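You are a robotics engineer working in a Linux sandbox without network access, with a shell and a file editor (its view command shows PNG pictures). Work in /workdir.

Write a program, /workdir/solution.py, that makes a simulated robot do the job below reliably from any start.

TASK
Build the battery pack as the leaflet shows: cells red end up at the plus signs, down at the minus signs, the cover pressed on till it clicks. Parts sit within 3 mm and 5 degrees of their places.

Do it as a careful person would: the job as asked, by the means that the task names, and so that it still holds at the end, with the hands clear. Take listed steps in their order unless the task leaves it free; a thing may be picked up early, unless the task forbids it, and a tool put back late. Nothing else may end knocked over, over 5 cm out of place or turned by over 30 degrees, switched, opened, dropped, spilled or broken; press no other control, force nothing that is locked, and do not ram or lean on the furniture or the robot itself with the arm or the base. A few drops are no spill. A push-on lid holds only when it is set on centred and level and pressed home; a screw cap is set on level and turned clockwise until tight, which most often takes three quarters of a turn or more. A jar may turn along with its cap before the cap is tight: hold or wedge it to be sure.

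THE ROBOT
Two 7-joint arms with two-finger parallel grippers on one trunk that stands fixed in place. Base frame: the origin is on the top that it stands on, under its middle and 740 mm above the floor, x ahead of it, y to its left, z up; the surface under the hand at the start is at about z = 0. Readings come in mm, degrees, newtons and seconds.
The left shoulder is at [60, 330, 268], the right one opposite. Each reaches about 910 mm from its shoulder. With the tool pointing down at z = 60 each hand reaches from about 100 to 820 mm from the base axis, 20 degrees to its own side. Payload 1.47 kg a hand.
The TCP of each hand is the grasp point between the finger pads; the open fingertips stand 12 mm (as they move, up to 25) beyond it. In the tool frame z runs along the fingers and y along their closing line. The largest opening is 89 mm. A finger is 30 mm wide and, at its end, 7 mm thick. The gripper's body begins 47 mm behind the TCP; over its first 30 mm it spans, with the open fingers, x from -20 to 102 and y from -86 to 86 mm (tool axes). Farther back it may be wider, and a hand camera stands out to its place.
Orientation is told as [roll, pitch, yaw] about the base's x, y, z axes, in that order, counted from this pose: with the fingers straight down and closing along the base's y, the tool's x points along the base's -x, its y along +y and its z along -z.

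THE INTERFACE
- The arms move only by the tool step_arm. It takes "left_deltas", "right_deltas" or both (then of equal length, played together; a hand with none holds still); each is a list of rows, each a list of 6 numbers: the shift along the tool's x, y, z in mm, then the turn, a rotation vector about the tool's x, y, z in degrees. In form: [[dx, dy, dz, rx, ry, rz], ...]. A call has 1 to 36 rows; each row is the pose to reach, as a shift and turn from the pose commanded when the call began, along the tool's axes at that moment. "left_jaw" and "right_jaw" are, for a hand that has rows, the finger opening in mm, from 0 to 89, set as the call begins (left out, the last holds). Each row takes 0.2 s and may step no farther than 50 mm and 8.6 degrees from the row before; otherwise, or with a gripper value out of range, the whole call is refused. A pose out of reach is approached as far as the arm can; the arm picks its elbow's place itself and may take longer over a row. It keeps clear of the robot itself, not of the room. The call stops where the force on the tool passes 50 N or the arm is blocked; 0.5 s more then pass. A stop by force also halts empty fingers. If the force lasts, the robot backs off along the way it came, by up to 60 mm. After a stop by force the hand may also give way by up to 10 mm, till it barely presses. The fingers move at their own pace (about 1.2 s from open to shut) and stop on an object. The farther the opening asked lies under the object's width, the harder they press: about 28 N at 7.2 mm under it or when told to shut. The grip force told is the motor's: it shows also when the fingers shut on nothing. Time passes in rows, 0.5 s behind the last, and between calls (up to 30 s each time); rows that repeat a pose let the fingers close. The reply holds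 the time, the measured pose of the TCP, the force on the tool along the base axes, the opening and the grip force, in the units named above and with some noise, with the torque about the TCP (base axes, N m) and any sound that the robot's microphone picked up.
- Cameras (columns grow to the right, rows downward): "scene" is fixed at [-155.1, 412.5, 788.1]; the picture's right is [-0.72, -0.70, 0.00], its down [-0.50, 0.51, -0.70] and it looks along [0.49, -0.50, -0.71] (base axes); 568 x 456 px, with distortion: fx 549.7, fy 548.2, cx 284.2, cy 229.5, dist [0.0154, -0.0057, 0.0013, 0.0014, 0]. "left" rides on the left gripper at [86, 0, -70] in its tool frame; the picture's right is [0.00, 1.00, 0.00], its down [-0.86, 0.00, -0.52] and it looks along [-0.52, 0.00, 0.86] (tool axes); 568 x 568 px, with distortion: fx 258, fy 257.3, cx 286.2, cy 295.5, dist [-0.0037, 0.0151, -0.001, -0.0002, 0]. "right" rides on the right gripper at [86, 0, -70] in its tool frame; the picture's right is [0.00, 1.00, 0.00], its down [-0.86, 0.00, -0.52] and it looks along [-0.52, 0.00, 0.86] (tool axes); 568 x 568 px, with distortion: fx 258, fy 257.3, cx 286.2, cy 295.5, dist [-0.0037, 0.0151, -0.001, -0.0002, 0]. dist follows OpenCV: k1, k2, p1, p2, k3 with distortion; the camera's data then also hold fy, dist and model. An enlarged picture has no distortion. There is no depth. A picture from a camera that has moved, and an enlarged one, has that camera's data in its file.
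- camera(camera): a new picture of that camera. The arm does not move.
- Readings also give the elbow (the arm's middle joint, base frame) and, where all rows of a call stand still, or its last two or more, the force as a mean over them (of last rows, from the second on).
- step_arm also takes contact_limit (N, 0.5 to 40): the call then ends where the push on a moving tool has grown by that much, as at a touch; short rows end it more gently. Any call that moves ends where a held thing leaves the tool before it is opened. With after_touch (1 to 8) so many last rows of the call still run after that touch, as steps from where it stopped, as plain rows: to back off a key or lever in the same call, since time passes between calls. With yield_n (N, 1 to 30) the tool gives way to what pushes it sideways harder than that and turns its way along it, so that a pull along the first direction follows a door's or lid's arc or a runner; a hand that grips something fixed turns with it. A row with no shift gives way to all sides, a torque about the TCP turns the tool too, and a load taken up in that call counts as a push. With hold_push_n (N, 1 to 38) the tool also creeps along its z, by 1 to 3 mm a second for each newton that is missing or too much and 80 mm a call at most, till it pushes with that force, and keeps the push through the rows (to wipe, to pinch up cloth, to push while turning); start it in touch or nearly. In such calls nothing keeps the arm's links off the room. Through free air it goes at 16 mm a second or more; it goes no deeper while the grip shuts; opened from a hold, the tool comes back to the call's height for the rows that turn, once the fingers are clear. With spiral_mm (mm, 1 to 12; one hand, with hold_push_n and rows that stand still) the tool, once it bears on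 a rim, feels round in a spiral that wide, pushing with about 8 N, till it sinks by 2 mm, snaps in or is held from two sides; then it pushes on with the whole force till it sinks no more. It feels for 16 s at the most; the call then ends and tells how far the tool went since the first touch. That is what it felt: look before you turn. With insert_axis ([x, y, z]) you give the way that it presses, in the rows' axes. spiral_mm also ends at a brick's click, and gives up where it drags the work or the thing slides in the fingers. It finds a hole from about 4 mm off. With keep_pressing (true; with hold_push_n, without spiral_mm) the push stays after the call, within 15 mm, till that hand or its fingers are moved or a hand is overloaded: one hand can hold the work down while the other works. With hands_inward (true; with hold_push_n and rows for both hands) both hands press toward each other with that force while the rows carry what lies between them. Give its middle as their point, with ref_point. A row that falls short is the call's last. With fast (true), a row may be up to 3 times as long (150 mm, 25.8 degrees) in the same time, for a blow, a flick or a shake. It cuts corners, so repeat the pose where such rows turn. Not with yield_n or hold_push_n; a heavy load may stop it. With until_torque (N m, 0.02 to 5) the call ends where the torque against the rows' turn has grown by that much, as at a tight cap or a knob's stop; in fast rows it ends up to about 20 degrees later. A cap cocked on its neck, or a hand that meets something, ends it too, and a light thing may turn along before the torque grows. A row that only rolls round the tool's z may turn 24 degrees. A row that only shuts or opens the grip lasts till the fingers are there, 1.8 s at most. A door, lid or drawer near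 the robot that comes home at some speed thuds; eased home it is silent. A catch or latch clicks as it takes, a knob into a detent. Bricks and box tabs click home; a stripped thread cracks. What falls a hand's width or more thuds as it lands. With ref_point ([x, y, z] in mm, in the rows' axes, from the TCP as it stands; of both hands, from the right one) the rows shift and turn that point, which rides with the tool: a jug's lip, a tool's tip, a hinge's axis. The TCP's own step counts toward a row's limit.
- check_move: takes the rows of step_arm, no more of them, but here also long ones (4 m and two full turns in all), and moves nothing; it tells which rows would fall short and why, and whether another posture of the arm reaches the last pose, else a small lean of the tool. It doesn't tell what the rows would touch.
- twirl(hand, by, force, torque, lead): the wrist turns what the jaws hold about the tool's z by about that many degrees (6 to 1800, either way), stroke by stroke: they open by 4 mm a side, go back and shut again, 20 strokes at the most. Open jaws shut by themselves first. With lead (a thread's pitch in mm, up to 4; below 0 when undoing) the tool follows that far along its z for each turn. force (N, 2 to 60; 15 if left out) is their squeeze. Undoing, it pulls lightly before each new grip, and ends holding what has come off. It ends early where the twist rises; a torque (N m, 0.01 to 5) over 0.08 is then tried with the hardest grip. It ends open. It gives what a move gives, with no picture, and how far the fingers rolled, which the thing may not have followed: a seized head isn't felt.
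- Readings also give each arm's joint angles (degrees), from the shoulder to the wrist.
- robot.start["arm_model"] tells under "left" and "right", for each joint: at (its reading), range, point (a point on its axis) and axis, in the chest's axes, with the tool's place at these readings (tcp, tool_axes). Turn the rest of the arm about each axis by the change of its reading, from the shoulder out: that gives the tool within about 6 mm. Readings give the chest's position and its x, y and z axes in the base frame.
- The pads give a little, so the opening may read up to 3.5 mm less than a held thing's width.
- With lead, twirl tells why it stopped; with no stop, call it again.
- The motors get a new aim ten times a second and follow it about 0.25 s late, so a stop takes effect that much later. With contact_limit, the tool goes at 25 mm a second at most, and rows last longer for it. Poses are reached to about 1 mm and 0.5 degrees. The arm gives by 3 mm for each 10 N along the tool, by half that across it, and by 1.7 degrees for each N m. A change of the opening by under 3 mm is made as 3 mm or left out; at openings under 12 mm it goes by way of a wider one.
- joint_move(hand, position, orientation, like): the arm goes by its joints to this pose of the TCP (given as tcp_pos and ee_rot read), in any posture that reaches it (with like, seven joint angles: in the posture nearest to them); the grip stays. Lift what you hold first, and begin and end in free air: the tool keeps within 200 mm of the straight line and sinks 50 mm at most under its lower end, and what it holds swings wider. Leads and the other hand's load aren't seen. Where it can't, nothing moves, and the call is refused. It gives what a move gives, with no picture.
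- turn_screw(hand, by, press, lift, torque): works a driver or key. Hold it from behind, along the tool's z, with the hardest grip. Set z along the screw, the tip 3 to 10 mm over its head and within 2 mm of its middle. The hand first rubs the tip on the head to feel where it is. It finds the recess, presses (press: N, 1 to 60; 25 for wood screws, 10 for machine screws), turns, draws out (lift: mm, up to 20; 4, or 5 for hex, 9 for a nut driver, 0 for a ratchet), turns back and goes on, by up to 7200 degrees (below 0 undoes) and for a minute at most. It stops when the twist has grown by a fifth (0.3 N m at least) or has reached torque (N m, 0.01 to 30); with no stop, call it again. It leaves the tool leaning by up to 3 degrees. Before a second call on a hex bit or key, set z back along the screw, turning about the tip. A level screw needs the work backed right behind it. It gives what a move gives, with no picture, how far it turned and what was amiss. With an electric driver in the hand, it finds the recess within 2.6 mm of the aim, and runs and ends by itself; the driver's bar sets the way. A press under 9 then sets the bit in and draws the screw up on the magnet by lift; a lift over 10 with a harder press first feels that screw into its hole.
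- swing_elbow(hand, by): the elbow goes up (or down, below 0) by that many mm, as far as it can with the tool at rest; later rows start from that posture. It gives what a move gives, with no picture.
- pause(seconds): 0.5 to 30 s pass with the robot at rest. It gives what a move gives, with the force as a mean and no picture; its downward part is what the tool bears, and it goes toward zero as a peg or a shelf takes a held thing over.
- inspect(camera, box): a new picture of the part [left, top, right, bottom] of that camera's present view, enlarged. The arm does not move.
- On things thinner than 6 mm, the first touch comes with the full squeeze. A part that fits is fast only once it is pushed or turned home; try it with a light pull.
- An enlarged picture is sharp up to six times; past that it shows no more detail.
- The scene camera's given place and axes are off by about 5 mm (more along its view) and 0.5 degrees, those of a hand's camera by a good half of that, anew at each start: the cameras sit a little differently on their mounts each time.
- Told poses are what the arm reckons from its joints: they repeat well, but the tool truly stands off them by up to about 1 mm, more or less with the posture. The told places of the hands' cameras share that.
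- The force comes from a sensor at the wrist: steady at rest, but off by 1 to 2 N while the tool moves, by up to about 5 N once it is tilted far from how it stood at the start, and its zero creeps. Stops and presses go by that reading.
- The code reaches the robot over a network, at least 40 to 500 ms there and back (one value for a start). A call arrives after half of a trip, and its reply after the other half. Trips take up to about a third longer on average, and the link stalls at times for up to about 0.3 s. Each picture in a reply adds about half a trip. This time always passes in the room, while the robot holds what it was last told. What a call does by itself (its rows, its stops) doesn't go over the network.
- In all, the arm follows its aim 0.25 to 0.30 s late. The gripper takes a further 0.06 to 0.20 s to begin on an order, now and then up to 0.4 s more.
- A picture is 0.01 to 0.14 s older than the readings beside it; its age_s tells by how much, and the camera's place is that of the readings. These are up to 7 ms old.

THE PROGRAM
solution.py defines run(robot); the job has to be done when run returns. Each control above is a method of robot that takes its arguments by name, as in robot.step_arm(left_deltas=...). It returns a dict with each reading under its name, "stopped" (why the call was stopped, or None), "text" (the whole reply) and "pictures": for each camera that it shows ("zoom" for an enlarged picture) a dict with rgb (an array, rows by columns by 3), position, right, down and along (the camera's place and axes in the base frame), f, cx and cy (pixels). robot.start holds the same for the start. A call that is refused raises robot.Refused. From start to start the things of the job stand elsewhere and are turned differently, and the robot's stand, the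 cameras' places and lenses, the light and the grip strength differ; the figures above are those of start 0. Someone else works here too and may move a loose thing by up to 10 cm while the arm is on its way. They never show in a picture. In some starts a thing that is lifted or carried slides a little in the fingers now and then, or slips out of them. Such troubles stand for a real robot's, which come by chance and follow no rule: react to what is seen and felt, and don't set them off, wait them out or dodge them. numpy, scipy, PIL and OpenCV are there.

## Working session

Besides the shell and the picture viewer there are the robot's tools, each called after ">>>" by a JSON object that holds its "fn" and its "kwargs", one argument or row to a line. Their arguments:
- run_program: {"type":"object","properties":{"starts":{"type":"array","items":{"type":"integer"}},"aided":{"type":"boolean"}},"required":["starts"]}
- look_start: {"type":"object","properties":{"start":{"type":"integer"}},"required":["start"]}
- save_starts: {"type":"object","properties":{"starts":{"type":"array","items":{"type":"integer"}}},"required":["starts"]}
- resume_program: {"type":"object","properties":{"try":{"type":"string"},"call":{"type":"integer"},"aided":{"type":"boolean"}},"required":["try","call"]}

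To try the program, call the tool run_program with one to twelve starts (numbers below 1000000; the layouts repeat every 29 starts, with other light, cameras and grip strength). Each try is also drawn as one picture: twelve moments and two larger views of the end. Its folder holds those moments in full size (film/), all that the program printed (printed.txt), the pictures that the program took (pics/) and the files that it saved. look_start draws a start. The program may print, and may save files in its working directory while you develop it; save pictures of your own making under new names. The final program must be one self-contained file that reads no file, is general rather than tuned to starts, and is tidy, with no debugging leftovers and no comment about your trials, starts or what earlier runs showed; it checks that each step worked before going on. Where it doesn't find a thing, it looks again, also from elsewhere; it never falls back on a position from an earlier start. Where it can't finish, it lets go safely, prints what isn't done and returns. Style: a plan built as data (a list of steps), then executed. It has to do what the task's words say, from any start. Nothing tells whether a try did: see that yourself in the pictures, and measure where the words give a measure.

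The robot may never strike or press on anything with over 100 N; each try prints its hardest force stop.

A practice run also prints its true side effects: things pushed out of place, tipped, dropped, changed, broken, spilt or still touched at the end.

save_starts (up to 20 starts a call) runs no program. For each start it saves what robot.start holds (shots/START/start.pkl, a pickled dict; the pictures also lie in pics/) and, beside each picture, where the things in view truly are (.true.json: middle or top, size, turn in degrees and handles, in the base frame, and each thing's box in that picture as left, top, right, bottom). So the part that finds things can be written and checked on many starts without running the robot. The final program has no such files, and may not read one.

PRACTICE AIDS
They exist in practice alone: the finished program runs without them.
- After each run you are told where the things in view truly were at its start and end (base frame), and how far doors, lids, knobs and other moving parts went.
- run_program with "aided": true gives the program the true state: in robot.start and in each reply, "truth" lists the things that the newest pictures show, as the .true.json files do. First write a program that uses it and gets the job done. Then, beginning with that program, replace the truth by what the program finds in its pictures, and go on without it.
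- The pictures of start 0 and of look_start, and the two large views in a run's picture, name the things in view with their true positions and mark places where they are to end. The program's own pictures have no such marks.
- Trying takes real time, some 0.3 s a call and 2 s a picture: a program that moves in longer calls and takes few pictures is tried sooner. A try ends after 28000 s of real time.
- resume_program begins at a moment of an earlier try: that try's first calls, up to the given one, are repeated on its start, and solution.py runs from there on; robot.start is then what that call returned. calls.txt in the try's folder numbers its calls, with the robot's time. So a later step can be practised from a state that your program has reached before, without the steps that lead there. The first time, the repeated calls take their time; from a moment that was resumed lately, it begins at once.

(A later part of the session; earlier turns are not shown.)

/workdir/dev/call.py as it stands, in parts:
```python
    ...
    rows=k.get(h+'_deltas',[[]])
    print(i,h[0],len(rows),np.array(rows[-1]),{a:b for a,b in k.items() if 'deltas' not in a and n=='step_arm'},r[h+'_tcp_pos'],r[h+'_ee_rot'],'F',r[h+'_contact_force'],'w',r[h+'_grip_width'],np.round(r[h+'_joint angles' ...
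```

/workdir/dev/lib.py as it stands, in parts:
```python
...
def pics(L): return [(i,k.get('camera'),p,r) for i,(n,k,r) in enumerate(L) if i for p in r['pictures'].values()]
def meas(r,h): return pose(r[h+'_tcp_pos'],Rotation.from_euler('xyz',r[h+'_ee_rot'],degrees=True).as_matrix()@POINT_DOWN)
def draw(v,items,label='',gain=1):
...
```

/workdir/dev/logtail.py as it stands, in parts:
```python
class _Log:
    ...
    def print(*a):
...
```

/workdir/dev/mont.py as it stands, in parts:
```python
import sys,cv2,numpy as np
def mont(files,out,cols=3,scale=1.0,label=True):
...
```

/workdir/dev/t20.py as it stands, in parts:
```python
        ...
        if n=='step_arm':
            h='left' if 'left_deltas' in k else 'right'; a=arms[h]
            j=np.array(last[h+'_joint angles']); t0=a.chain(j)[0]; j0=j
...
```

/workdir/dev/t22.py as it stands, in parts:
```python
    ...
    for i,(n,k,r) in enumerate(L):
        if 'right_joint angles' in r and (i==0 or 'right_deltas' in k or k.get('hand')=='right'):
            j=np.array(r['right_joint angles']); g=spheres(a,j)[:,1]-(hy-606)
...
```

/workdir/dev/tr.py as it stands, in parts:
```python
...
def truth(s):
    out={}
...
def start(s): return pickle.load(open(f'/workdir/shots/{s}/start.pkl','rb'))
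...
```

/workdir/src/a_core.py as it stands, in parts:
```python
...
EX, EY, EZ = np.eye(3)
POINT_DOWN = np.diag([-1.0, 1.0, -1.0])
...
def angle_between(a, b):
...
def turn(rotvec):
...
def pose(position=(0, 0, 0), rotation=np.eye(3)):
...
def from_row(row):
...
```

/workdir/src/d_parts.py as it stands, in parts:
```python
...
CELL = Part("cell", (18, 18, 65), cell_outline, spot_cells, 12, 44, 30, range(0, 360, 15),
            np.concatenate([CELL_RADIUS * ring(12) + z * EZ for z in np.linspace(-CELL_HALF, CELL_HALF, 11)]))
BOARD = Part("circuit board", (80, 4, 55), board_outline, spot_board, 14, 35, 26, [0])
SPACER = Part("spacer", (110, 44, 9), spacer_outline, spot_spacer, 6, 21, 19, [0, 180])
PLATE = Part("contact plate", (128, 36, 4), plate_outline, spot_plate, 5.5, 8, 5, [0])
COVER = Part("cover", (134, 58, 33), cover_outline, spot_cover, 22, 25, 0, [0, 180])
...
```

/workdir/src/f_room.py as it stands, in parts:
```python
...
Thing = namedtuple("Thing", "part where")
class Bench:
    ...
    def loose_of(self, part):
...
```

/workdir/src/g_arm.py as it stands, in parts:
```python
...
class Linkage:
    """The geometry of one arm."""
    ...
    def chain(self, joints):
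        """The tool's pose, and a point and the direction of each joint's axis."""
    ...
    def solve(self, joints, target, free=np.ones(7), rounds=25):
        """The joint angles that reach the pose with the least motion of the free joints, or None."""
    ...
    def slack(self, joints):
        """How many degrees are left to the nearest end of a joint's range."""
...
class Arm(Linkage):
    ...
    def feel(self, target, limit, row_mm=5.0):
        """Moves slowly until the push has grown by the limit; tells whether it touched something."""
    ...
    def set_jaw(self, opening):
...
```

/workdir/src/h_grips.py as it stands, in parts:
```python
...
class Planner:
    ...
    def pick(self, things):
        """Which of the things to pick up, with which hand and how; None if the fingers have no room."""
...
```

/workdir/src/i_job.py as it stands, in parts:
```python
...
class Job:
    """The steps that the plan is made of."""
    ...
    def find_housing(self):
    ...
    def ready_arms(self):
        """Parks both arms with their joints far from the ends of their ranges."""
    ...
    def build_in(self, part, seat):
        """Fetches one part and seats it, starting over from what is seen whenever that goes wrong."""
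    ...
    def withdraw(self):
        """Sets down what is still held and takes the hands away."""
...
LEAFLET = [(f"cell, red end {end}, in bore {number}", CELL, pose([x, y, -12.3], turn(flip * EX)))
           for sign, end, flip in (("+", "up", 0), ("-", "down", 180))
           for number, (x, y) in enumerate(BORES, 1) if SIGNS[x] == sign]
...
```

```bash
cd /workdir/dev && cat > ksim.py <<'E'
from lib import *
from tr import truth,start
import sys,time
np.set_printoptions(precision=0,suppress=True,linewidth=170)
class Fake:
    class Refused(Exception): pass
    def __init__(s,st):
        s.start=st; s.k={n:Linkage(st,n,d) for n,d in (('left',1),('right',-1))}
        s.j={n:np.array(st[n+'_joint angles'],float) for n in s.k}; s.w={n:89 for n in s.k}; s.t={n:meas(st,n) for n in s.k}
        s.out=-1e9; s.j4={n:0 for n in s.k}; s.ev=[]; s.rows=0
    def rep(s):
        r={'stopped':None}
        for n in s.k:
            r[n+'_tcp_pos']=s.t[n][:3,3]; r[n+'_ee_rot']=Rotation.from_matrix(s.t[n][:3,:3]@POINT_DOWN).as_euler('xyz',degrees=True); r[n+'_joint angles']=s.j[n]; r[n+'_grip_width']=s.w[n]
        return r
    def see(s,n,j):
        s.j[n]=j; s.j4[n]=max(s.j4[n],j[3])
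        if n=='right' and s.rows:
            _,p,a=s.k[n].chain(j); s.out=max(s.out,-p[3,1]+62*max(a[3,1],0))
    def step_arm(s,**k):
        n='left' if 'left_deltas' in k else 'right'; t0=s.t[n]
        for row in k[n+'_deltas']:
            t=t0@from_row(np.array(row)); j=s.k[n].solve(s.j[n],t); s.rows+=1
            if j is None or s.k[n].slack(j)<-3: s.ev.append(f'{n} limit {j if j is None else j.round()}'); break
            s.t[n]=t; s.see(n,j)
        s.w[n]=k.get(n+'_jaw',s.w[n]); return s.rep()
    def joint_move(s,hand,position,orientation,like):
        j0=s.j[hand]
        if (j0[5]<0)!=(like[5]<0): s.ev.append(hand[0]+' flip')
        elif np.linalg.norm(s.t[hand][:3,3]-position)>5 and s.rows: s.ev.append(hand[0]+' far')
        for f in np.linspace(0,1,10): s.see(hand,j0+(np.array(like)-j0)*f)
        s.t[hand]=pose(position,Rotation.from_euler('xyz',orientation,degrees=True).as_matrix()@POINT_DOWN); return s.rep()
    def swing_elbow(s,hand,by):
        s.ev.append('swing'); j=s.j[hand]+[0,0,12,0,0,0,0]; j=s.k[hand].solve(j,s.t[hand],np.arange(7)!=2)
        if j is not None: s.see(hand,j)
        return s.rep()
def take(job,pick):
    a=pick.arm; a.feel(pick.thing.where@pick.grip.tool,5); a.set_jaw(pick.grip.width); a.grip=pick.grip
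    l=angle_between(a.aim[:3,2],-EZ)
    if l>1 and a.aim[2,3]<150: job.rig.robot.ev.append(f'{a.name[0]}-{pick.thing.part.name[:4]}{l:.0f}')
Job.take=take; Job.measure_grip=lambda j,a:None; Job.track_housing=lambda j,a:None; Job.sits=lambda *a:True; Job.press_home=lambda *a:None
Job.search=lambda *a:None
DBG=(lambda *a:None) if len(sys.argv)<3 else print
for s in eval(sys.argv[1]):
    T=truth(s); F=Fake(start(s)); job=Job(F); t0=time.time()
    get=lambda n:[t for t in T if t['name'].endswith(n)]
    try: job.find_housing()
    except Exception as e: print(s,'no housing'); continue
    H=job.bench.housing
    for a in job.rig.arms: a.housing=H
    for p in (CELL,BOARD,SPACER,PLATE,COVER):
        for t in get(p.name): job.bench.loose.append(Thing(p,pose(t['centre'],turn(t['yaw']*EZ)@turn(t['tilt']*EX))))
    job.ready_arms()
    for title,p,seat in LEAFLET:
        if not job.bench.loose_of(p): job.bench.built.append(Thing(p,seat)); F.ev.append('-'+p.name[:4]); continue
        try: job.build_in(p,seat)
        except Trouble as e: F.ev.append(str(e)); break
    job.withdraw()
    print(s,'wall',round(606-H[1,3]-F.out),'j4',[round(v) for v in F.j4.values()],f'{time.time()-t0:.0f}s',' '.join(F.ev)[:200],flush=True)
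E
(python3 ksim.py 'range(0,15)' > /tmp/k1 2>&1 & python3 ksim.py 'range(15,29)' > /tmp/k2 2>&1; wait); cat /tmp/k1 /tmp/k2 | cut -c1-220
```

```text
  pick 0 left [272.  94.  44.] tool [272.  94.  90.] 90.0 0.0 0.0 -0.0 open 34.0
  insert [0. 0.] [ 0.  0. 20.] rel 20.4 [0. 0. 0.]
  pick 0 left [321. 169.  44.] tool [321. 169.  90.] 90.0 0.0 0.0 -0.0 open 34.0
  insert [0. 0.] [ 0.  0. 20.] rel 20.4 [0. 0. 0.]
  pick 0 left [322.  69.  44.] tool [322.  69.  90.] 90.0 0.0 0.0 -0.0 open 34.0
  insert [0. 0.] [0. 0. 2.] rel 2.4 [0. 0. 0.]
  pick 0 left [371. 194.  44.] tool [371. 194.  90.] 90.0 0.0 0.0 -0.0 open 34.0
  posture left -112 -> 38 [ 13.  36.  57.  98. -33.  64. -10.] [ 33.  25.  30.  98. -14.  60. -22.] False
  insert [0. 0.] [-0. -0. 14.] rel 13.8 [0. 0. 0.]
  pick 0 left [372.  94.  44.] tool [372.  94.  90.] 90.0 0.0 0.0 -0.0 open 34.0
  insert [0. 0.] [-0. -0. 20.] rel 20.4 [0. 0. 0.]
  pick 1 left [228. 193.  42.] tool [228. 193.  88.] 97.0 0.0 0.0 -0.0 open 34.0
  insert [0. 0.] [-0. -0. 20.] rel 20.4 [0. 0. 0.]
  pick 0 left [272. 144.  44.] tool [272. 144.  90.] 90.0 0.0 0.0 0.0 open 34.0
  insert [0. 0.] [ 0.  0. 14.] rel 13.8 [0. 0. 0.]
  pick 0 left [321. 219.  44.] tool [321. 219.  90.] 90.0 0.0 0.0 0.0 open 34.0
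  posture left -155 -> 33 [  9.  33.  58. 103. -31.  62. -12.] [ 19.  25.  45. 103. -20.  60. -19.] False
  insert [0. 0.] [ 0.  0. 14.] rel 13.8 [0. 0. 0.]
  pick 0 left [322. 119.  44.] tool [322. 119.  90.] 90.0 0.0 0.0 0.0 open 34.0
  insert [0. 0.] [ 0.  0. 14.] rel 13.8 [0. 0. 0.]
  pick 0 left [372. 144.  44.] tool [372. 144.  90.] 90.0 0.0 0.0 0.0 open 34.0
  posture left -48 -> 39 [-28. -18.  60. 147.  23.  44. -76.] [ 15. -21.  15. 139.   6.  61. -64.] False
  insert [0. 0.] [ 0. -0. 14.] rel 13.8 [0. 0. 0.]
  pick 0 left [445. 145.  37.] tool [445. 145.  75.] 90.0 0.0 0.0 0.0 open 20.0
  insert [0. 0.] [ 0.  0. 17.] rel 17.0 [0. 0. 0.]
  pick 0 right [ 327. -467.   22.] tool [ 327. -467.   44.] 269.0 0.0 0.0 0.0 open 60.0
  insert [0. 0.] [-0.  0. 18.] rel 17.9 [0. 0. 0.]
  pick 0 right [ 405. -469.   19.] tool [ 405. -469.   40.] 269.0 0.0 0.0 0.0 open 52.0
  insert [0. 0.] [-0.  0.  3.] rel 2.8 [0. 0. 0.]
  pick 32 right [ 232. -411.   26.] tool [ 233. -410.   43.] 240.0 -0.0 -22.0 -0.0 open 74.0
  insert [0. 0.] [0. 0. 0.] rel 0 [0. 0. 0.]
0 wall 351 j4 [175, 178] 5s r-cove23
  pick 0 left [260. 192.  44.] tool [260. 192.  90.] 90.0 0.0 0.0 -0.0 open 34.0
  insert [0. 0.] [-0. -0. 20.] rel 20.4 [0. 0. 0.]
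  pick 0 left [310. 267.  44.] tool [310. 267.  90.] 90.0 0.0 0.0 -0.0 open 34.0
  insert [0. 0.] [-0.  0. 20.] rel 20.4 [0. 0. 0.]
  pick 0 left [310. 167.  44.] tool [310. 167.  90.] 90.0 0.0 0.0 -0.0 open 34.0
  insert [0. 0.] [-0.  0.  2.] rel 2.4 [0. 0. 0.]
  pick 0 left [361. 291.  44.] tool [361. 291.  90.] 90.0 0.0 0.0 -0.0 open 34.0
  insert [0. 0.] [-0.  0. 14.] rel 13.8 [0. 0. 0.]
  pick 1 left [436. 173.  42.] tool [436. 173.  88.] 97.0 0.0 0.0 -0.0 open 34.0
  insert [0. 0.] [-0.  0. 20.] rel 20.4 [0. 0. 0.]
  pick 10 left [261. 292.  44.] tool [261. 289.  90.] 90.0 -0.0 -7.0 -0.0 open 34.0
  posture left -36 -> 21 [-10. -55.  35. 174.  24.  59. -91.] [  1. -58.  15. 161.   5.  78. -83.] False
  insert [0. 0.] [ 0.  0. 16.] rel 15.6 [0. 0. 0.]
  pick 0 left [260. 242.  44.] tool [260. 242.  90.] 90.0 0.0 0.0 0.0 open 34.0
  insert [0. 0.] [ 0.  0. 14.] rel 13.8 [0. 0. 0.]
  pick 0 left [311. 317.  44.] tool [311. 317.  90.] 90.0 0.0 0.0 0.0 open 34.0
  posture left -2 -> 1 [ -23.  -39.   30.  168.   24.   50. -105.] None None
  insert [0. 0.] [ 0.  0. 14.] rel 13.8 [0. 0. 0.]
  pick 0 left [310. 217.  44.] tool [310. 217.  90.] 90.0 0.0 0.0 0.0 open 34.0
  posture left -5 -> 38 [-47. -16.  97. 128.  21.  52. -52.] [ 23.   1.  30. 127.  -1.  52. -37.] False
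  insert [0. 0.] [ 0. -0. 14.] rel 13.8 [0. 0. 0.]
  pick 0 left [360. 241.  44.] tool [360. 241.  90.] 90.0 0.0 0.0 0.0 open 34.0
  insert [0. 0.] [ 0. -0. 14.] rel 13.8 [0. 0. 0.]
  pick 0 left [433. 241.  37.] tool [433. 241.  75.] 90.0 0.0 0.0 0.0 open 20.0
  insert [0. 0.] [ 0.  0. 17.] rel 17.0 [0. 0. 0.]
  pick 1 right [ 319. -341.   22.] tool [ 319. -341.   44.] 264.0 0.0 0.0 -0.0 open 60.0
  insert [0. 0.] [ 0.  0. 18.] rel 17.9 [0. 0. 0.]
  pick 1 right [ 397. -349.   19.] tool [ 397. -349.   40.] 264.0 0.0 0.0 -0.0 open 52.0
  insert [0. 0.] [0. 0. 3.] rel 2.8 [0. 0. 0.]
  pick 22 right [ 250. -277.   26.] tool [ 250. -277.   42.] 256.0 0.0 -7.0 0.0 open 74.0
  posture right -3 -> 10 [ 25. -18.  19. 142.   7.  56.  -6.] [ 60. -18. -15. 142.  -5.  55.   4.] False
  insert [0. 0.] [0. 0. 0.] rel 0 [0. 0. 0.]
1 wall 88 j4 [176, 178] 6s l-cell8 r-cove8
  pick 0 left [394.  20.  42.] tool [394.  20.  88.] 90.0 0.0 0.0 -0.0 open 34.0
  insert [0. 0.] [-0.  0. 20.] rel 20.4 [0. 0. 0.]
  pick 0 left [219. 141.  44.] tool [219. 141.  90.] 94.0 0.0 0.0 -0.0 open 34.0
  posture left -14 -> 7 [ 33.  23.  35. 105. -16.  57. -15.] [ 25.  25.  45. 104. -20.  60. -12.] False
  insert [0. 0.] [ 0.  0. 20.] rel 20.4 [0. 0. 0.]
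  pick 0 left [225.  41.  44.] tool [225.  41.  90.] 94.0 0.0 0.0 -0.0 open 34.0
  insert [0. 0.] [-0.  0.  2.] rel 2.4 [0. 0. 0.]
  pick 0 left [270. 119.  44.] tool [270. 119.  90.] 94.0 0.0 0.0 -0.0 open 34.0
  posture left -114 -> 27 [ 24.  39.  55.  93. -35.  66.  -3.] [ 31.  33.  45.  93. -25.  65.  -8.] False
  insert [0. 0.] [-0.  0. 14.] rel 13.8 [0. 0. 0.]
  pick 0 left [276.  20.  44.] tool [276.  20.  90.] 94.0 0.0 0.0 -0.0 open 34.0
  posture left -72 -> 38 [-14. -18.  70. 145.  25.  45. -50.] [ 23. -20.  30. 136.  11.  62. -40.] False
  insert [0. 0.] [-0.  0. 20.] rel 20.4 [0. 0. 0.]
  pick 0 left [319. 148.  44.] tool [319. 148.  90.] 94.0 0.0 0.0 -0.0 open 34.0
  insert [0. 0.] [-0.  0. 20.] rel 20.4 [0. 0. 0.]
  pick 0 left [222.  91.  44.] tool [222.  91.  90.] 94.0 0.0 -0.0 -0.0 open 34.0
  insert [0. 0.] [-0.  0. 14.] rel 13.8 [0. 0. 0.]
  pick 0 left [267. 169.  44.] tool [267. 169.  90.] 94.0 0.0 -0.0 -0.0 open 34.0
  posture left -153 -> 31 [ 20.  36.  57.  99. -33.  64.  -3.] [ 28.  29.  45.  99. -23.  62. -10.] False
  insert [0. 0.] [-0. -0. 14.] rel 13.8 [0. 0. 0.]
  pick 0 left [273.  70.  44.] tool [273.  70.  90.] 94.0 0.0 -0.0 -0.0 open 34.0
  insert [0. 0.] [-0. -0. 14.] rel 13.8 [0. 0. 0.]
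  pick 0 left [322.  98.  44.] tool [322.  98.  90.] 94.0 0.0 -0.0 -0.0 open 34.0
  posture left -70 -> 38 [ 27.  44.  55.  87. -37.  69.  -1.] [ 44.  33.  30.  87. -17.  65. -12.] False
  insert [0. 0.] [-0.  0. 14.] rel 13.8 [0. 0. 0.]
  pick 0 left [395. 102.  37.] tool [395. 102.  75.] 94.0 0.0 0.0 -0.0 open 20.0
  insert [0. 0.] [-0.  0. 17.] rel 17.0 [0. 0. 0.]
  pick 0 right [ 296. -480.   22.] tool [ 296. -480.   44.] -88.0 0.0 0.0 0.0 open 60.0
  insert [0. 0.] [ 0.  0. 18.] rel 17.9 [0. 0. 0.]
  pick 0 right [ 374. -477.   19.] tool [ 374. -477.   40.] -88.0 0.0 0.0 0.0 open 52.0
  insert [0. 0.] [0. 0. 3.] rel 2.8 [0. 0. 0.]
  pick 31 right [ 168. -465.   26.] tool [ 168. -466.   43.] 248.0 -0.0 22.0 0.0 open 74.0
  insert [0. 0.] [ 0.  0. -0.] rel 0 [0. 0. 0.]
2 wall 371 j4 [170, 175] 6s r-cove23
  pick 0 left [320. 260.  44.] tool [320. 260.  90.] 90.0 0.0 0.0 -0.0 open 34.0
  insert [0. 0.] [-0.  0. 20.] rel 20.4 [0. 0. 0.]
  pick 0 left [401. 276.  42.] tool [401. 276.  88.] 92.0 0.0 0.0 0.0 open 34.0
  insert [0. 0.] [ 0.  0. 20.] rel 20.4 [0. 0. 0.]
  pick 0 left [415. 159.  42.] tool [415. 159.  88.] 95.0 0.0 0.0 -0.0 open 34.0
  insert [0. 0.] [0. 0. 2.] rel 2.4 [0. 0. 0.]
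  pick 1 left [206. 186.  33.] tool [206. 186.  79.] 96.0 0.0 0.0 -0.0 open 34.0
  insert [0. 0.] [ 0.  0. 14.] rel 13.8 [0. 0. 0.]
  pick 24 left [214. 290.  33.] tool [217. 288.  79.] 148.0 0.0 -7.0 0.0 open 34.0
  posture left -137 -> 0 [  9.   6.  46. 126.  -6.  50. -32.] [-20. -70.  30. 164.  23.  89. -43.] far
  insert [0. 0.] [ 0. -0.  2.] rel 2.4 [0. 0. 0.]
  pick 156 left [314.  87.  16.] tool [314.  91.  38.] 89.0 0.0 -1.0 0.0 open 34.0
  posture left -44 -> 40 [  6.  28.  59. 107. -32.  67. -27.] [ 57.  15.   0. 108.  -6.  62. -45.] False
  handover 90.0 -0.0 38.0 0.0 | 105.0 -10.0 -36.0 0.0
  posture left -31 -> 39 [ 56. -40. -21. 151.  23.  45. -66.] [ 12. -37.  15. 148.  50.  61. -88.] False
  insert [0. 0.] [ 0.  0. 20.] rel 20.4 [0. 0. 0.]
  pick 0 left [270. 235.  44.] tool [270. 235.  90.] 90.0 0.0 0.0 0.0 open 34.0
  insert [0. 0.] [ 0.  0. 14.] rel 13.8 [0. 0. 0.]
  pick 0 left [320. 310.  44.] tool [320. 310.  90.] 90.0 0.0 0.0 0.0 open 34.0
  insert [0. 0.] [ 0.  0. 14.] rel 13.8 [0. 0. 0.]
  pick 0 left [320. 210.  44.] tool [320. 210.  90.] 90.0 0.0 0.0 0.0 open 34.0
  insert [0. 0.] [ 0. -0. 14.] rel 13.8 [0. 0. 0.]
  pick 0 left [370. 235.  44.] tool [370. 235.  90.] 90.0 0.0 0.0 0.0 open 34.0
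  posture left -78 -> 39 [-10.  23.  68. 118. -26.  56. -18.] [ 38.   8.  15. 118.  -3.  54. -35.] False
  insert [0. 0.] [ 0.  0. 14.] rel 13.8 [0. 0. 0.]
  pick 0 left [443. 235.  37.] tool [443. 235.  75.] 90.0 0.0 0.0 0.0 open 20.0
  insert [0. 0.] [ 0.  0. 17.] rel 17.0 [0. 0. 0.]
  pick 0 right [ 352. -336.   22.] tool [ 352. -336.   44.] -88.0 0.0 0.0 0.0 open 60.0
  insert [0. 0.] [ 0.  0. 18.] rel 17.9 [0. 0. 0.]
  pick 0 right [ 430. -333.   19.] tool [ 430. -333.   40.] -88.0 0.0 0.0 0.0 open 52.0
  insert [0. 0.] [0. 0. 3.] rel 2.8 [0. 0. 0.]
  pick 22 right [ 246. -330.   26.] tool [ 246. -331.   42.] -64.0 0.0 15.0 -0.0 open 74.0
  insert [0. 0.] [0. 0. 0.] rel 0 [0. 0. 0.]
3 wall 209 j4 [179, 178] 6s l far l-cell8 r-cove15
  pick 0 left [320. 360.  44.] tool [320. 360.  90.] 90.0 0.0 0.0 -0.0 open 34.0
  insert [0. 0.] [ 0.  0. 20.] rel 20.4 [0. 0. 0.]
  pick 0 left [320. 260.  44.] tool [320. 260.  90.] 90.0 0.0 0.0 -0.0 open 34.0
  insert [0. 0.] [-0.  0. 20.] rel 20.4 [0. 0. 0.]
  pick 0 left [370. 385.  44.] tool [370. 385.  90.] 90.0 0.0 0.0 -0.0 open 34.0
  insert [0. 0.] [-0.  0.  2.] rel 2.4 [0. 0. 0.]
  pick 0 left [370. 285.  44.] tool [370. 285.  90.] 90.0 0.0 0.0 -0.0 open 34.0
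  insert [0. 0.] [-0.  0. 14.] rel 13.8 [0. 0. 0.]
  pick 22 left [198. 282.  33.] tool [201. 276.  78.] 117.0 0.0 -15.0 0.0 open 34.0
  insert [0. 0.] [-0. -0.  2.] rel 2.4 [0. 0. 0.]
  pick 28 left [202. 390.  33.] tool [211. 386.  77.] 154.0 -0.0 -15.0 -0.0 open 34.0
  insert [0. 0.] [ 0. -0. 18.] rel 17.8 [0. 0. 0.]
  pick 0 left [320. 410.  44.] tool [320. 410.  90.] 90.0 0.0 0.0 0.0 open 34.0
  insert [0. 0.] [ 0. -0. 14.] rel 13.8 [0. 0. 0.]
  pick 0 left [320. 310.  44.] tool [320. 310.  90.] 90.0 0.0 0.0 0.0 open 34.0
  insert [0. 0.] [ 0. -0. 14.] rel 13.8 [0. 0. 0.]
  pick 0 left [370. 335.  44.] tool [370. 335.  90.] 90.0 0.0 0.0 0.0 open 34.0
  insert [0. 0.] [ 0. -0. 14.] rel 13.8 [0. 0. 0.]
  pick 11 left [270. 335.  44.] tool [270. 335.  90.] 90.0 0.0 0.0 0.0 open 34.0
  insert [0. 0.] [ 0. -0. 14.] rel 13.8 [0. 0. 0.]
  pick 0 left [443. 335.  37.] tool [443. 335.  75.] 90.0 0.0 0.0 0.0 open 20.0
  insert [0. 0.] [ 0. -0. 17.] rel 17.0 [0. 0. 0.]
  pick 1 right [ 359. -222.   22.] tool [ 359. -222.   44.] 263.0 0.0 0.0 -0.0 open 60.0
  insert [0. 0.] [ 0. -0. 18.] rel 17.9 [0. 0. 0.]
  pick 1 right [ 437. -232.   19.] tool [ 437. -232.   40.] 263.0 0.0 0.0 -0.0 open 52.0
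  insert [0. 0.] [0. 0. 3.] rel 2.8 [0. 0. 0.]
  pick 0 right [ 265. -179.   26.] tool [ 265. -179.   42.] -85.0 0.0 0.0 0.0 open 74.0
  insert [0. 0.] [0. 0. 0.] rel 0 [0. 0. 0.]
4 wall 108 j4 [179, 172] 6s l-cell15 l-cell15
  pick 0 left [426. 262.  42.] tool [426. 262.  88.] 92.0 0.0 0.0 0.0 open 34.0
  insert [0. 0.] [ 0. -0. 20.] rel 20.4 [0. 0. 0.]
  pick 0 left [276. 386.  44.] tool [276. 386.  90.] 93.0 0.0 0.0 -0.0 open 34.0
  insert [0. 0.] [ 0. -0. 20.] rel 20.4 [0. 0. 0.]
  pick 0 left [328. 364.  44.] tool [328. 364.  90.] 93.0 0.0 0.0 -0.0 open 34.0
  insert [0. 0.] [ 0. -0.  2.] rel 2.4 [0. 0. 0.]
  pick 0 left [332. 264.  44.] tool [332. 264.  90.] 93.0 0.0 0.0 -0.0 open 34.0
  insert [0. 0.] [ 0.  0. 14.] rel 13.8 [0. 0. 0.]
  pick 0 left [376. 391.  44.] tool [376. 391.  90.] 93.0 0.0 0.0 -0.0 open 34.0
  insert [0. 0.] [-0.  0. 20.] rel 20.4 [0. 0. 0.]
  pick 23 left [201. 282.  33.] tool [204. 276.  78.] 121.0 0.0 -15.0 0.0 open 34.0
  insert [0. 0.] [-0.  0. 18.] rel 17.8 [0. 0. 0.]
  pick 0 left [279. 336.  44.] tool [279. 336.  90.] 93.0 0.0 -0.0 -0.0 open 34.0
  insert [0. 0.] [-0.  0. 14.] rel 13.8 [0. 0. 0.]
  pick 0 left [325. 414.  44.] tool [325. 414.  90.] 93.0 0.0 -0.0 -0.0 open 34.0
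  insert [0. 0.] [ 0.  0. 14.] rel 13.8 [0. 0. 0.]
  pick 0 left [330. 314.  44.] tool [330. 314.  90.] 93.0 0.0 -0.0 -0.0 open 34.0
  insert [0. 0.] [ 0.  0. 14.] rel 13.8 [0. 0. 0.]
  pick 0 left [379. 341.  44.] tool [379. 341.  90.] 93.0 0.0 -0.0 -0.0 open 34.0
  insert [0. 0.] [ 0.  0. 14.] rel 13.8 [0. 0. 0.]
  pick 0 left [452. 344.  37.] tool [452. 344.  75.] 93.0 0.0 0.0 -0.0 open 20.0
  insert [0. 0.] [ 0.  0. 17.] rel 17.0 [0. 0. 0.]
  pick 0 right [ 343. -256.   22.] tool [ 343. -256.   44.] -90.0 0.0 0.0 0.0 open 60.0
  insert [0. 0.] [-0.  0. 18.] rel 17.9 [0. 0. 0.]
  pick 0 right [ 421. -256.   19.] tool [ 421. -256.   40.] -90.0 0.0 0.0 0.0 open 52.0
  insert [0. 0.] [-0. -0.  3.] rel 2.8 [0. 0. 0.]
  pick 4 right [ 234. -189.   26.] tool [ 234. -189.   42.] -53.0 0.0 0.0 0.0 open 74.0
  posture right -26 -> 9 [ 26.  -2.  28. 126.   1.  55.   9.] [-22.  -7.  75. 126.   8.  56.   3.] False
  insert [0. 0.] [ 0. -0.  0.] rel 0 [0. 0. 0.]
5 wall 133 j4 [178, 177] 5s l-cell15
  pick 0 left [320. 210.  44.] tool [320. 210.  90.] 90.0 0.0 0.0 -0.0 open 34.0
  insert [0. 0.] [-0.  0. 20.] rel 20.4 [0. 0. 0.]
  pick 0 left [320. 110.  44.] tool [320. 110.  90.] 90.0 0.0 0.0 -0.0 open 34.0
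  insert [0. 0.] [-0.  0. 20.] rel 20.4 [0. 0. 0.]
  pick 0 left [370. 235.  44.] tool [370. 235.  90.] 90.0 0.0 0.0 -0.0 open 34.0
  posture left -30 -> 38 [-24. -23.  42. 155.  22.  44. -90.] [  0. -29.  15. 145.   8.  63. -80.] False
  insert [0. 0.] [0. 0. 2.] rel 2.4 [0. 0. 0.]
  pick 0 left [370. 135.  44.] tool [370. 135.  90.] 90.0 0.0 0.0 -0.0 open 34.0
  insert [0. 0.] [ 0.  0. 14.] rel 13.8 [0. 0. 0.]
  pick 1 left [234. 134.  42.] tool [234. 134.  88.] 97.0 0.0 0.0 -0.0 open 34.0
  insert [0. 0.] [ 0.  0. 20.] rel 20.4 [0. 0. 0.]
  pick 17 left [212. 238.  33.] tool [212. 233.  78.] 91.0 0.0 -7.0 0.0 open 34.0
  posture left -55 -> 40 [  8. -61.  41. 176.  32.  66. -75.] [ 54.  -4.   0. 118.  -3.  73. -20.] far
  insert [0. 0.] [ 0.  0. 16.] rel 15.6 [0. 0. 0.]
  pick 0 left [270. 185.  44.] tool [270. 185.  90.] 90.0 0.0 0.0 0.0 open 34.0
  posture left -72 -> 30 [ 59.  24.   3.  97.  -3.  66. -12.] [ 25.  30.  45.  95. -23.  72.   1.] False
  insert [0. 0.] [ 0.  0. 14.] rel 13.8 [0. 0. 0.]
  pick 0 left [320. 260.  44.] tool [320. 260.  90.] 90.0 0.0 0.0 0.0 open 34.0
  insert [0. 0.] [ 0.  0. 14.] rel 13.8 [0. 0. 0.]
  pick 0 left [320. 160.  44.] tool [320. 160.  90.] 90.0 0.0 0.0 0.0 open 34.0
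  posture left -123 -> 37 [ -9.  23.  70. 119. -26.  56. -14.] [ 13.  10.  45. 119.  -9.  54. -27.] False
  insert [0. 0.] [ 0.  0. 14.] rel 13.8 [0. 0. 0.]
  pick 0 left [370. 185.  44.] tool [370. 185.  90.] 90.0 0.0 0.0 0.0 open 34.0
  insert [0. 0.] [ 0. -0. 14.] rel 13.8 [0. 0. 0.]
  pick 0 left [443. 185.  37.] tool [443. 185.  75.] 90.0 0.0 0.0 0.0 open 20.0
< truncated lines 218-758 >
...rel 13.8 [0. 0. 0.]
  pick 0 left [320. 210.  44.] tool [320. 210.  90.] 90.0 0.0 0.0 0.0 open 34.0
  insert [0. 0.] [ 0.  0. 14.] rel 13.8 [0. 0. 0.]
  pick 0 left [320. 110.  44.] tool [320. 110.  90.] 90.0 0.0 0.0 0.0 open 34.0
  insert [0. 0.] [ 0.  0. 14.] rel 13.8 [0. 0. 0.]
  pick 0 left [370. 135.  44.] tool [370. 135.  90.] 90.0 0.0 0.0 0.0 open 34.0
  insert [0. 0.] [ 0.  0. 14.] rel 13.8 [0. 0. 0.]
  pick 0 left [443. 135.  37.] tool [443. 135.  75.] 90.0 0.0 0.0 0.0 open 20.0
  insert [0. 0.] [ 0.  0. 17.] rel 17.0 [0. 0. 0.]
  pick 0 right [ 371. -430.   22.] tool [ 371. -430.   44.] 265.0 0.0 0.0 0.0 open 60.0
  insert [0. 0.] [-0.  0. 18.] rel 17.9 [0. 0. 0.]
  pick 0 right [ 448. -437.   19.] tool [ 448. -437.   40.] 265.0 0.0 0.0 0.0 open 52.0
  insert [0. 0.] [-0.  0.  3.] rel 2.8 [0. 0. 0.]
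  pick 0 right [ 283. -422.   26.] tool [ 283. -422.   42.] 265.0 0.0 0.0 0.0 open 74.0
  insert [0. 0.] [-0. -0.  0.] rel 0 [0. 0. 0.]
22 wall 331 j4 [169, 175] 7s l-cell7
  pick 1 left [273. 244.  44.] tool [273. 244.  90.] 84.0 0.0 0.0 -0.0 open 34.0
  insert [0. 0.] [ 0.  0. 20.] rel 20.4 [0. 0. 0.]
  pick 1 left [262. 145.  44.] tool [262. 145.  90.] 84.0 0.0 0.0 -0.0 open 34.0
  insert [0. 0.] [ 0.  0. 20.] rel 20.4 [0. 0. 0.]
  pick 1 left [320. 214.  44.] tool [320. 214.  90.] 84.0 0.0 0.0 -0.0 open 34.0
  posture left -1 -> 2 [-13. -33.  40. 162.  28.  48. -93.] None None
  insert [0. 0.] [0. 0. 2.] rel 2.4 [0. 0. 0.]
  pick 1 left [309. 114.  44.] tool [309. 114.  90.] 84.0 0.0 0.0 -0.0 open 34.0
  posture left -95 -> 36 [  3.  30.  60. 108. -30.  60. -14.] [ 28.  18.  30. 108. -11.  57. -27.] False
  insert [0. 0.] [ 0.  0. 14.] rel 13.8 [0. 0. 0.]
  pick 1 left [361. 134.  44.] tool [361. 134.  90.] 84.0 0.0 0.0 -0.0 open 34.0
  insert [0. 0.] [ 0.  0. 20.] rel 20.4 [0. 0. 0.]
  pick 12 left [469. 192.  42.] tool [469. 192.  88.] 85.0 0.0 0.0 -0.0 open 25.0
  insert [0. 0.] [ 0.  0. 20.] rel 20.4 [0. 0. 0.]
  pick 1 left [268. 195.  44.] tool [268. 195.  90.] 84.0 0.0 0.0 0.0 open 34.0
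  insert [0. 0.] [ 0. -0. 14.] rel 13.8 [0. 0. 0.]
  pick 1 left [326. 263.  44.] tool [326. 263.  90.] 84.0 0.0 0.0 0.0 open 34.0
  posture left -29 -> 31 [ -19.  -34.   37.  164.   27.   49. -102.] [ -3. -41.  15. 153.  11.  68. -92.] False
  insert [0. 0.] [-0.  0. 14.] rel 13.8 [0. 0. 0.]
  pick 1 left [315. 164.  44.] tool [315. 164.  90.] 84.0 0.0 0.0 0.0 open 34.0
  insert [0. 0.] [-0.  0. 14.] rel 13.8 [0. 0. 0.]
  pick 1 left [367. 183.  44.] tool [367. 183.  90.] 84.0 0.0 0.0 0.0 open 34.0
  posture left -33 -> 39 [-26. -22.  53. 152.  25.  45. -90.] [  9. -25.  15. 143.   7.  62. -77.] False
  insert [0. 0.] [ 0. -0. 14.] rel 13.8 [0. 0. 0.]
  pick 1 left [440. 175.  37.] tool [440. 175.  75.] 84.0 0.0 0.0 0.0 open 20.0
  insert [0. 0.] [ 0.  0. 17.] rel 17.0 [0. 0. 0.]
  pick 0 right [ 362. -387.   22.] tool [ 362. -387.   44.] 268.0 0.0 0.0 -0.0 open 60.0
  insert [0. 0.] [ 0.  0. 18.] rel 17.9 [0. 0. 0.]
  pick 0 right [ 440. -390.   19.] tool [ 440. -390.   40.] 268.0 0.0 0.0 -0.0 open 52.0
  insert [0. 0.] [-0.  0.  3.] rel 2.8 [0. 0. 0.]
  pick 10 right [ 274. -384.   26.] tool [ 274. -384.   42.] 268.0 0.0 7.0 -0.0 open 74.0
  insert [0. 0.] [-0.  0.  0.] rel 0 [0. 0. 0.]
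23 wall 290 j4 [174, 177] 6s r-cove8
  pick 0 left [270. 385.  44.] tool [270. 385.  90.] 90.0 0.0 0.0 -0.0 open 34.0
  insert [0. 0.] [-0.  0. 20.] rel 20.4 [0. 0. 0.]
  pick 0 left [320. 360.  44.] tool [320. 360.  90.] 90.0 0.0 0.0 -0.0 open 34.0
  insert [0. 0.] [-0.  0. 20.] rel 20.4 [0. 0. 0.]
  pick 0 left [318. 220.  33.] tool [318. 220.  79.] 90.0 0.0 0.0 0.0 open 34.0
  insert [0. 0.] [0. 0. 2.] rel 2.4 [0. 0. 0.]
  pick 0 left [370. 385.  44.] tool [370. 385.  90.] 90.0 0.0 0.0 -0.0 open 34.0
  insert [0. 0.] [ 0.  0. 14.] rel 13.8 [0. 0. 0.]
  pick 0 left [370. 285.  44.] tool [370. 285.  90.] 90.0 0.0 0.0 -0.0 open 34.0
  insert [0. 0.] [-0.  0. 20.] rel 20.4 [0. 0. 0.]
  pick 22 left [182. 258.  33.] tool [185. 252.  78.] 114.0 -0.0 -15.0 -0.0 open 34.0
  insert [0. 0.] [-0.  0. 18.] rel 17.8 [0. 0. 0.]
  pick 0 left [320. 410.  44.] tool [320. 410.  90.] 90.0 0.0 0.0 0.0 open 34.0
  insert [0. 0.] [-0.  0. 14.] rel 13.8 [0. 0. 0.]
  pick 0 left [320. 310.  44.] tool [320. 310.  90.] 90.0 0.0 0.0 0.0 open 34.0
  insert [0. 0.] [ 0.  0. 14.] rel 13.8 [0. 0. 0.]
  pick 0 left [370. 335.  44.] tool [370. 335.  90.] 90.0 0.0 0.0 0.0 open 34.0
  insert [0. 0.] [ 0.  0. 14.] rel 13.8 [0. 0. 0.]
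  pick 11 left [270. 335.  44.] tool [270. 335.  90.] 90.0 0.0 0.0 0.0 open 34.0
  insert [0. 0.] [ 0.  0. 14.] rel 13.8 [0. 0. 0.]
  pick 0 left [443. 335.  37.] tool [443. 335.  75.] 90.0 0.0 0.0 0.0 open 20.0
  insert [0. 0.] [ 0.  0. 17.] rel 17.0 [0. 0. 0.]
  posture left -34 -> 40 [-55.  19. 101. 134. -24.  52. -28.] [ 44.  -5.   0. 134.   0.  51. -46.] False
  pick 0 right [ 368. -239.   22.] tool [ 368. -239.   44.] 268.0 0.0 0.0 -0.0 open 60.0
  insert [0. 0.] [ 0. -0. 18.] rel 17.9 [0. 0. 0.]
  pick 0 right [ 446. -242.   19.] tool [ 446. -242.   40.] 268.0 0.0 0.0 -0.0 open 52.0
  insert [0. 0.] [0. 0. 3.] rel 2.8 [0. 0. 0.]
  pick 3 right [ 274. -167.   26.] tool [ 274. -167.   42.] 243.0 0.0 0.0 0.0 open 74.0
  insert [0. 0.] [0. 0. 0.] rel 0 [0. 0. 0.]
24 wall 124 j4 [178, 169] 6s l-cell15
  pick 0 left [199. 145.  44.] tool [199. 145.  90.] 90.0 0.0 0.0 -0.0 open 34.0
  posture left -25 -> 23 [ 13. -30.  15. 137.   8.  73. -66.] [ -6. -35.  30. 137.  17.  75. -75.] False
  posture left -36 -> 12 [ 15. -52.  43. 170.  39.  60. -66.] [ 15. -59.  30. 157.  26.  80. -64.] False
  insert [0. 0.] [-0.  0. 20.] rel 20.4 [0. 0. 0.]
  pick 0 left [199.  45.  44.] tool [199.  45.  90.] 90.0 0.0 0.0 -0.0 open 34.0
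  insert [0. 0.] [-0.  0. 20.] rel 20.4 [0. 0. 0.]
  pick 0 left [249. 120.  44.] tool [249. 120.  90.] 90.0 0.0 0.0 -0.0 open 34.0
  posture left -120 -> 28 [ 15.  29.  60. 108. -29.  60.  -3.] [ 27.  21.  45. 108. -17.  58. -11.] False
  insert [0. 0.] [-0.  0.  2.] rel 2.4 [0. 0. 0.]
  pick 0 left [249.  20.  44.] tool [249.  20.  90.] 90.0 0.0 0.0 -0.0 open 34.0
  insert [0. 0.] [-0. -0. 14.] rel 13.8 [0. 0. 0.]
  pick 0 left [349.  30.  42.] tool [349.  30.  88.] 95.0 0.0 0.0 -0.0 open 34.0
  posture left -18 -> 39 [ 23.  37.  57.  98. -34.  64.  -0.] [ 56.  23.  15.  98.  -7.  60. -17.] False
  insert [0. 0.] [ 0.  0. 20.] rel 20.4 [0. 0. 0.]
  pick 1 left [330. 126.  42.] tool [330. 126.  88.] 83.0 0.0 0.0 0.0 open 34.0
  insert [0. 0.] [-0. -0. 20.] rel 20.4 [0. 0. 0.]
  pick 0 left [199.  95.  44.] tool [199.  95.  90.] 90.0 0.0 0.0 0.0 open 34.0
  posture left -25 -> 20 [ 52.  33.  24.  87. -14.  63. -11.] [ 37.  39.  45.  85. -28.  68.  -4.] False
  insert [0. 0.] [ 0.  0. 14.] rel 13.8 [0. 0. 0.]
  pick 0 left [249. 170.  44.] tool [249. 170.  90.] 90.0 0.0 0.0 0.0 open 34.0
  posture left -38 -> 40 [  2. -46.  43. 167.  36.  56. -77.] [ 63.   5.   0. 109.  -0.  66. -27.] far
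  insert [0. 0.] [ 0.  0. 14.] rel 13.8 [0. 0. 0.]
  pick 0 left [249.  70.  44.] tool [249.  70.  90.] 90.0 0.0 0.0 0.0 open 34.0
  posture left -14 -> 31 [ 66.  20.   2. 104.  -1.  55. -22.] [ 29.  25.  45. 103. -20.  60.  -9.] False
  insert [0. 0.] [ 0.  0. 14.] rel 13.8 [0. 0. 0.]
  pick 0 left [299.  95.  44.] tool [299.  95.  90.] 90.0 0.0 0.0 0.0 open 34.0
  posture left -67 -> 30 [ -8. -24.  54. 152.  28.  46. -67.] [ 11. -30.  30. 143.  16.  64. -60.] False
  insert [0. 0.] [-0.  0. 14.] rel 13.8 [0. 0. 0.]
  pick 0 left [372.  95.  37.] tool [372.  95.  75.] 90.0 0.0 0.0 0.0 open 20.0
  insert [0. 0.] [ 0.  0. 17.] rel 17.0 [0. 0. 0.]
  pick 9 right [ 274. -473.   22.] tool [ 274. -473.   44.] -88.0 0.0 0.0 0.0 open 60.0
  insert [0. 0.] [ 0.  0. 18.] rel 17.9 [0. 0. 0.]
  pick 0 right [ 352. -471.   19.] tool [ 352. -471.   40.] -88.0 0.0 0.0 0.0 open 52.0
  insert [0. 0.] [0. 0. 3.] rel 2.8 [0. 0. 0.]
  pick 38 right [ 159. -470.   26.] tool [ 160. -470.   42.] -9.0 -0.0 15.0 0.0 open 74.0
  posture right -128 -> 13 [ -2. -57.  27. 163.  24.  73. -39.] [ 62. -59. -30. 163. -26.  74.   8.] False
  posture right -52 -> 40 [-32. -37. -16. 176. -23.  54. 160.] [  2. -52.   0. 164.  16.  69. -94.] far
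  insert [0. 0.] [ 0. -0. -0.] rel 0 [0. 0. 0.]
25 wall 225 j4 [171, 177] 7s l far r-cove15 r far
  pick 0 left [273. 183.  44.] tool [273. 183.  90.] 92.0 0.0 0.0 -0.0 open 34.0
  insert [0. 0.] [ 0.  0. 20.] rel 20.4 [0. 0. 0.]
  pick 0 left [324. 160.  44.] tool [324. 160.  90.] 92.0 0.0 0.0 -0.0 open 34.0
  insert [0. 0.] [ 0. -0. 20.] rel 20.4 [0. 0. 0.]
  pick 0 left [327.  60.  44.] tool [327.  60.  90.] 92.0 0.0 0.0 -0.0 open 34.0
  insert [0. 0.] [ 0. -0.  2.] rel 2.4 [0. 0. 0.]
  pick 0 left [376.  87.  44.] tool [376.  87.  90.] 92.0 0.0 0.0 -0.0 open 34.0
  posture left -1000 -> 39 [ 12.  35.  56.  99. -32.  63. -11.] [ 45.  22.  15. 100.  -6.  59. -28.] False
  insert [0. 0.] [-0.  0. 14.] rel 13.8 [0. 0. 0.]
  pick 0 left [245.  73.  42.] tool [245.  73.  88.] 95.0 0.0 0.0 -0.0 open 34.0
  insert [0. 0.] [-0. -0. 20.] rel 20.4 [0. 0. 0.]
  pick 1 left [405. 181.  42.] tool [405. 181.  88.] 96.0 0.0 0.0 -0.0 open 34.0
  insert [0. 0.] [ 0.  0. 20.] rel 20.4 [0. 0. 0.]
  pick 0 left [275. 133.  44.] tool [275. 133.  90.] 92.0 0.0 -0.0 -0.0 open 34.0
  insert [0. 0.] [-0. -0. 14.] rel 13.8 [0. 0. 0.]
  pick 0 left [322. 210.  44.] tool [322. 210.  90.] 92.0 0.0 -0.0 -0.0 open 34.0
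  insert [0. 0.] [-0. -0. 14.] rel 13.8 [0. 0. 0.]
  pick 0 left [326. 110.  44.] tool [326. 110.  90.] 92.0 0.0 -0.0 -0.0 open 34.0
  insert [0. 0.] [-0. -0. 14.] rel 13.8 [0. 0. 0.]
  pick 0 left [375. 137.  44.] tool [375. 137.  90.] 92.0 0.0 -0.0 -0.0 open 34.0
  insert [0. 0.] [-0. -0. 14.] rel 13.8 [0. 0. 0.]
  pick 0 left [447. 139.  37.] tool [447. 139.  75.] 92.0 0.0 0.0 -0.0 open 20.0
  insert [0. 0.] [-0. -0. 17.] rel 17.0 [0. 0. 0.]
  pick 0 right [ 357. -438.   22.] tool [ 357. -438.   44.] -90.0 0.0 0.0 0.0 open 60.0
  insert [0. 0.] [-0.  0. 18.] rel 17.9 [0. 0. 0.]
  pick 0 right [ 435. -439.   19.] tool [ 435. -439.   40.] -90.0 0.0 0.0 0.0 open 52.0
  insert [0. 0.] [-0.  0.  3.] rel 2.8 [0. 0. 0.]
  pick 19 right [ 258. -414.   26.] tool [ 258. -414.   42.] -66.0 0.0 7.0 -0.0 open 74.0
  insert [0. 0.] [ 0. -0. -0.] rel 0 [0. 0. 0.]
26 wall 343 j4 [169, 174] 6s r-cove8
  pick 1 left [258. 190.  44.] tool [258. 190.  90.] 96.0 0.0 0.0 0.0 open 34.0
  insert [0. 0.] [ 0.  0. 20.] rel 20.4 [0. 0. 0.]
  pick 1 left [319. 257.  44.] tool [319. 257.  90.] 96.0 0.0 0.0 0.0 open 34.0
  insert [0. 0.] [-0.  0. 20.] rel 20.4 [0. 0. 0.]
  pick 1 left [304. 158.  44.] tool [304. 158.  90.] 96.0 0.0 0.0 0.0 open 34.0
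  insert [0. 0.] [-0.  0.  2.] rel 2.4 [0. 0. 0.]
  pick 1 left [373. 274.  44.] tool [373. 274.  90.] 96.0 0.0 0.0 0.0 open 34.0
  insert [0. 0.] [ 0.  0. 14.] rel 13.8 [0. 0. 0.]
  pick 1 left [357. 175.  44.] tool [357. 175.  90.] 96.0 0.0 0.0 0.0 open 34.0
  insert [0. 0.] [ 0.  0. 20.] rel 20.4 [0. 0. 0.]
  pick 20 left [240. 288.  42.] tool [240. 283.  87.] 86.0 0.0 -7.0 0.0 open 34.0
  posture left -128 -> -2 [  3.  23.  58. 113. -23.  56. -18.] [-12. -70.  30. 166.  21.  81. -97.] far
  posture left -60 -> 18 [ -7. -64.  39. 177.  30.  66. -96.] [  4. -64.  15. 163.   6.  81. -84.] False
  insert [0. 0.] [ 0.  0. 16.] rel 15.6 [0. 0. 0.]
  pick 1 left [266. 240.  44.] tool [266. 240.  90.] 96.0 0.0 -0.0 -0.0 open 34.0
  insert [0. 0.] [ 0.  0. 14.] rel 13.8 [0. 0. 0.]
  pick 1 left [327. 306.  44.] tool [327. 306.  90.] 96.0 0.0 -0.0 -0.0 open 34.0
  posture left -2 -> 1 [-25. -36.  34. 165.  26.  49. -98.] None None
  insert [0. 0.] [ 0. -0. 14.] rel 13.8 [0. 0. 0.]
  pick 1 left [311. 207.  44.] tool [311. 207.  90.] 96.0 0.0 -0.0 -0.0 open 34.0
  posture left -5 -> 38 [-46. -16.  96. 128.  21.  52. -52.] [ 23.   1.  30. 127.  -1.  52. -36.] False
  insert [0. 0.] [ 0.  0. 14.] rel 13.8 [0. 0. 0.]
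  pick 1 left [365. 224.  44.] tool [365. 224.  90.] 96.0 0.0 -0.0 -0.0 open 34.0
  insert [0. 0.] [ 0.  0. 14.] rel 13.8 [0. 0. 0.]
  pick 1 left [437. 213.  37.] tool [437. 213.  75.] 81.0 0.0 0.0 -0.0 open 20.0
  insert [0. 0.] [-0.  0. 17.] rel 17.0 [0. 0. 0.]
  pick 0 right [ 366. -335.   22.] tool [ 366. -335.   44.] -90.0 0.0 0.0 0.0 open 60.0
  insert [0. 0.] [ 0.  0. 18.] rel 17.9 [0. 0. 0.]
  pick 0 right [ 444. -335.   19.] tool [ 444. -335.   40.] -90.0 0.0 0.0 0.0 open 52.0
  insert [0. 0.] [0. 0. 3.] rel 2.8 [0. 0. 0.]
  pick 25 right [ 266. -321.   26.] tool [ 266. -321.   42.] 253.0 -0.0 -7.0 -0.0 open 74.0
  insert [0. 0.] [0. 0. 0.] rel 0 [0. 0. 0.]
27 wall 208 j4 [179, 178] 6s l far l-cell8 r-cove8
  pick 0 left [247.  88.  44.] tool [247.  88.  90.] 88.0 0.0 0.0 -0.0 open 34.0
  insert [0. 0.] [ 0. -0. 20.] rel 20.4 [0. 0. 0.]
  pick 0 left [299. 161.  44.] tool [299. 161.  90.] 88.0 0.0 0.0 -0.0 open 34.0
  insert [0. 0.] [ 0. -0. 20.] rel 20.4 [0. 0. 0.]
  pick 0 left [297.  61.  44.] tool [297.  61.  90.] 88.0 0.0 0.0 -0.0 open 34.0
  insert [0. 0.] [ 0. -0.  2.] rel 2.4 [0. 0. 0.]
  pick 0 left [350. 185.  44.] tool [350. 185.  90.] 88.0 0.0 0.0 -0.0 open 34.0
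  posture left -40 -> 38 [-23. -26.  51. 154.  28.  46. -87.] [ 10. -29.  15. 145.   8.  63. -73.] False
  insert [0. 0.] [ 0. -0. 14.] rel 13.8 [0. 0. 0.]
  pick 0 left [347.  85.  44.] tool [347.  85.  90.] 88.0 0.0 0.0 -0.0 open 34.0
  insert [0. 0.] [-0. -0. 20.] rel 20.4 [0. 0. 0.]
  pick 180 left [168. 189.   9.] tool [170. 189.  32.] -3.0 -0.0 15.0 0.0 open 34.0
  posture left -81 -> 38 [  15.  -35.   35.  175.   37.   54. -167.] [  6. -30.  30. 149.  63.  52.  86.] far
  handover 270.0 0.0 -38.0 0.0 | -90.0 0.0 38.0 0.0
  posture left -8 -> 19 [  3. -39.  21. 147.  54.  65.  90.] [ -9. -43.  30. 146.  60.  72.  85.] False
  insert [0. 0.] [ 0. -0. 20.] rel 20.4 [0. 0. 0.]
  pick 0 left [249. 138.  44.] tool [249. 138.  90.] 88.0 0.0 -0.0 -0.0 open 34.0
  insert [0. 0.] [ 0. -0. 14.] rel 13.8 [0. 0. 0.]
  pick 0 left [301. 211.  44.] tool [301. 211.  90.] 88.0 0.0 -0.0 -0.0 open 34.0
  insert [0. 0.] [ 0. -0. 14.] rel 13.8 [0. 0. 0.]
  pick 0 left [298. 111.  44.] tool [298. 111.  90.] 88.0 0.0 -0.0 -0.0 open 34.0
  insert [0. 0.] [ 0. -0. 14.] rel 13.8 [0. 0. 0.]
  pick 0 left [349. 135.  44.] tool [349. 135.  90.] 88.0 0.0 -0.0 -0.0 open 34.0
  posture left -52 -> 39 [-22. -21.  57. 150.  26.  45. -77.] [ 18. -24.  15. 141.   7.  62. -64.] False
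  insert [0. 0.] [-0. -0. 14.] rel 13.8 [0. 0. 0.]
  pick 0 left [422. 133.  37.] tool [422. 133.  75.] 88.0 0.0 0.0 -0.0 open 20.0
  insert [0. 0.] [ 0. -0. 17.] rel 17.0 [0. 0. 0.]
  pick 0 right [ 343. -436.   22.] tool [ 343. -436.   44.] 267.0 0.0 0.0 0.0 open 60.0
  insert [0. 0.] [ 0. -0. 18.] rel 17.9 [0. 0. 0.]
  pick 0 right [ 421. -440.   19.] tool [ 421. -440.   40.] 267.0 0.0 0.0 0.0 open 52.0
  insert [0. 0.] [ 0. -0.  3.] rel 2.8 [0. 0. 0.]
  pick 10 right [ 255. -432.   26.] tool [ 255. -432.   42.] 267.0 -0.0 8.0 0.0 open 74.0
  insert [0. 0.] [-0. -0.  0.] rel 0 [0. 0. 0.]
28 wall 345 j4 [175, 176] 8s l-cell15 l far r-cove8
```

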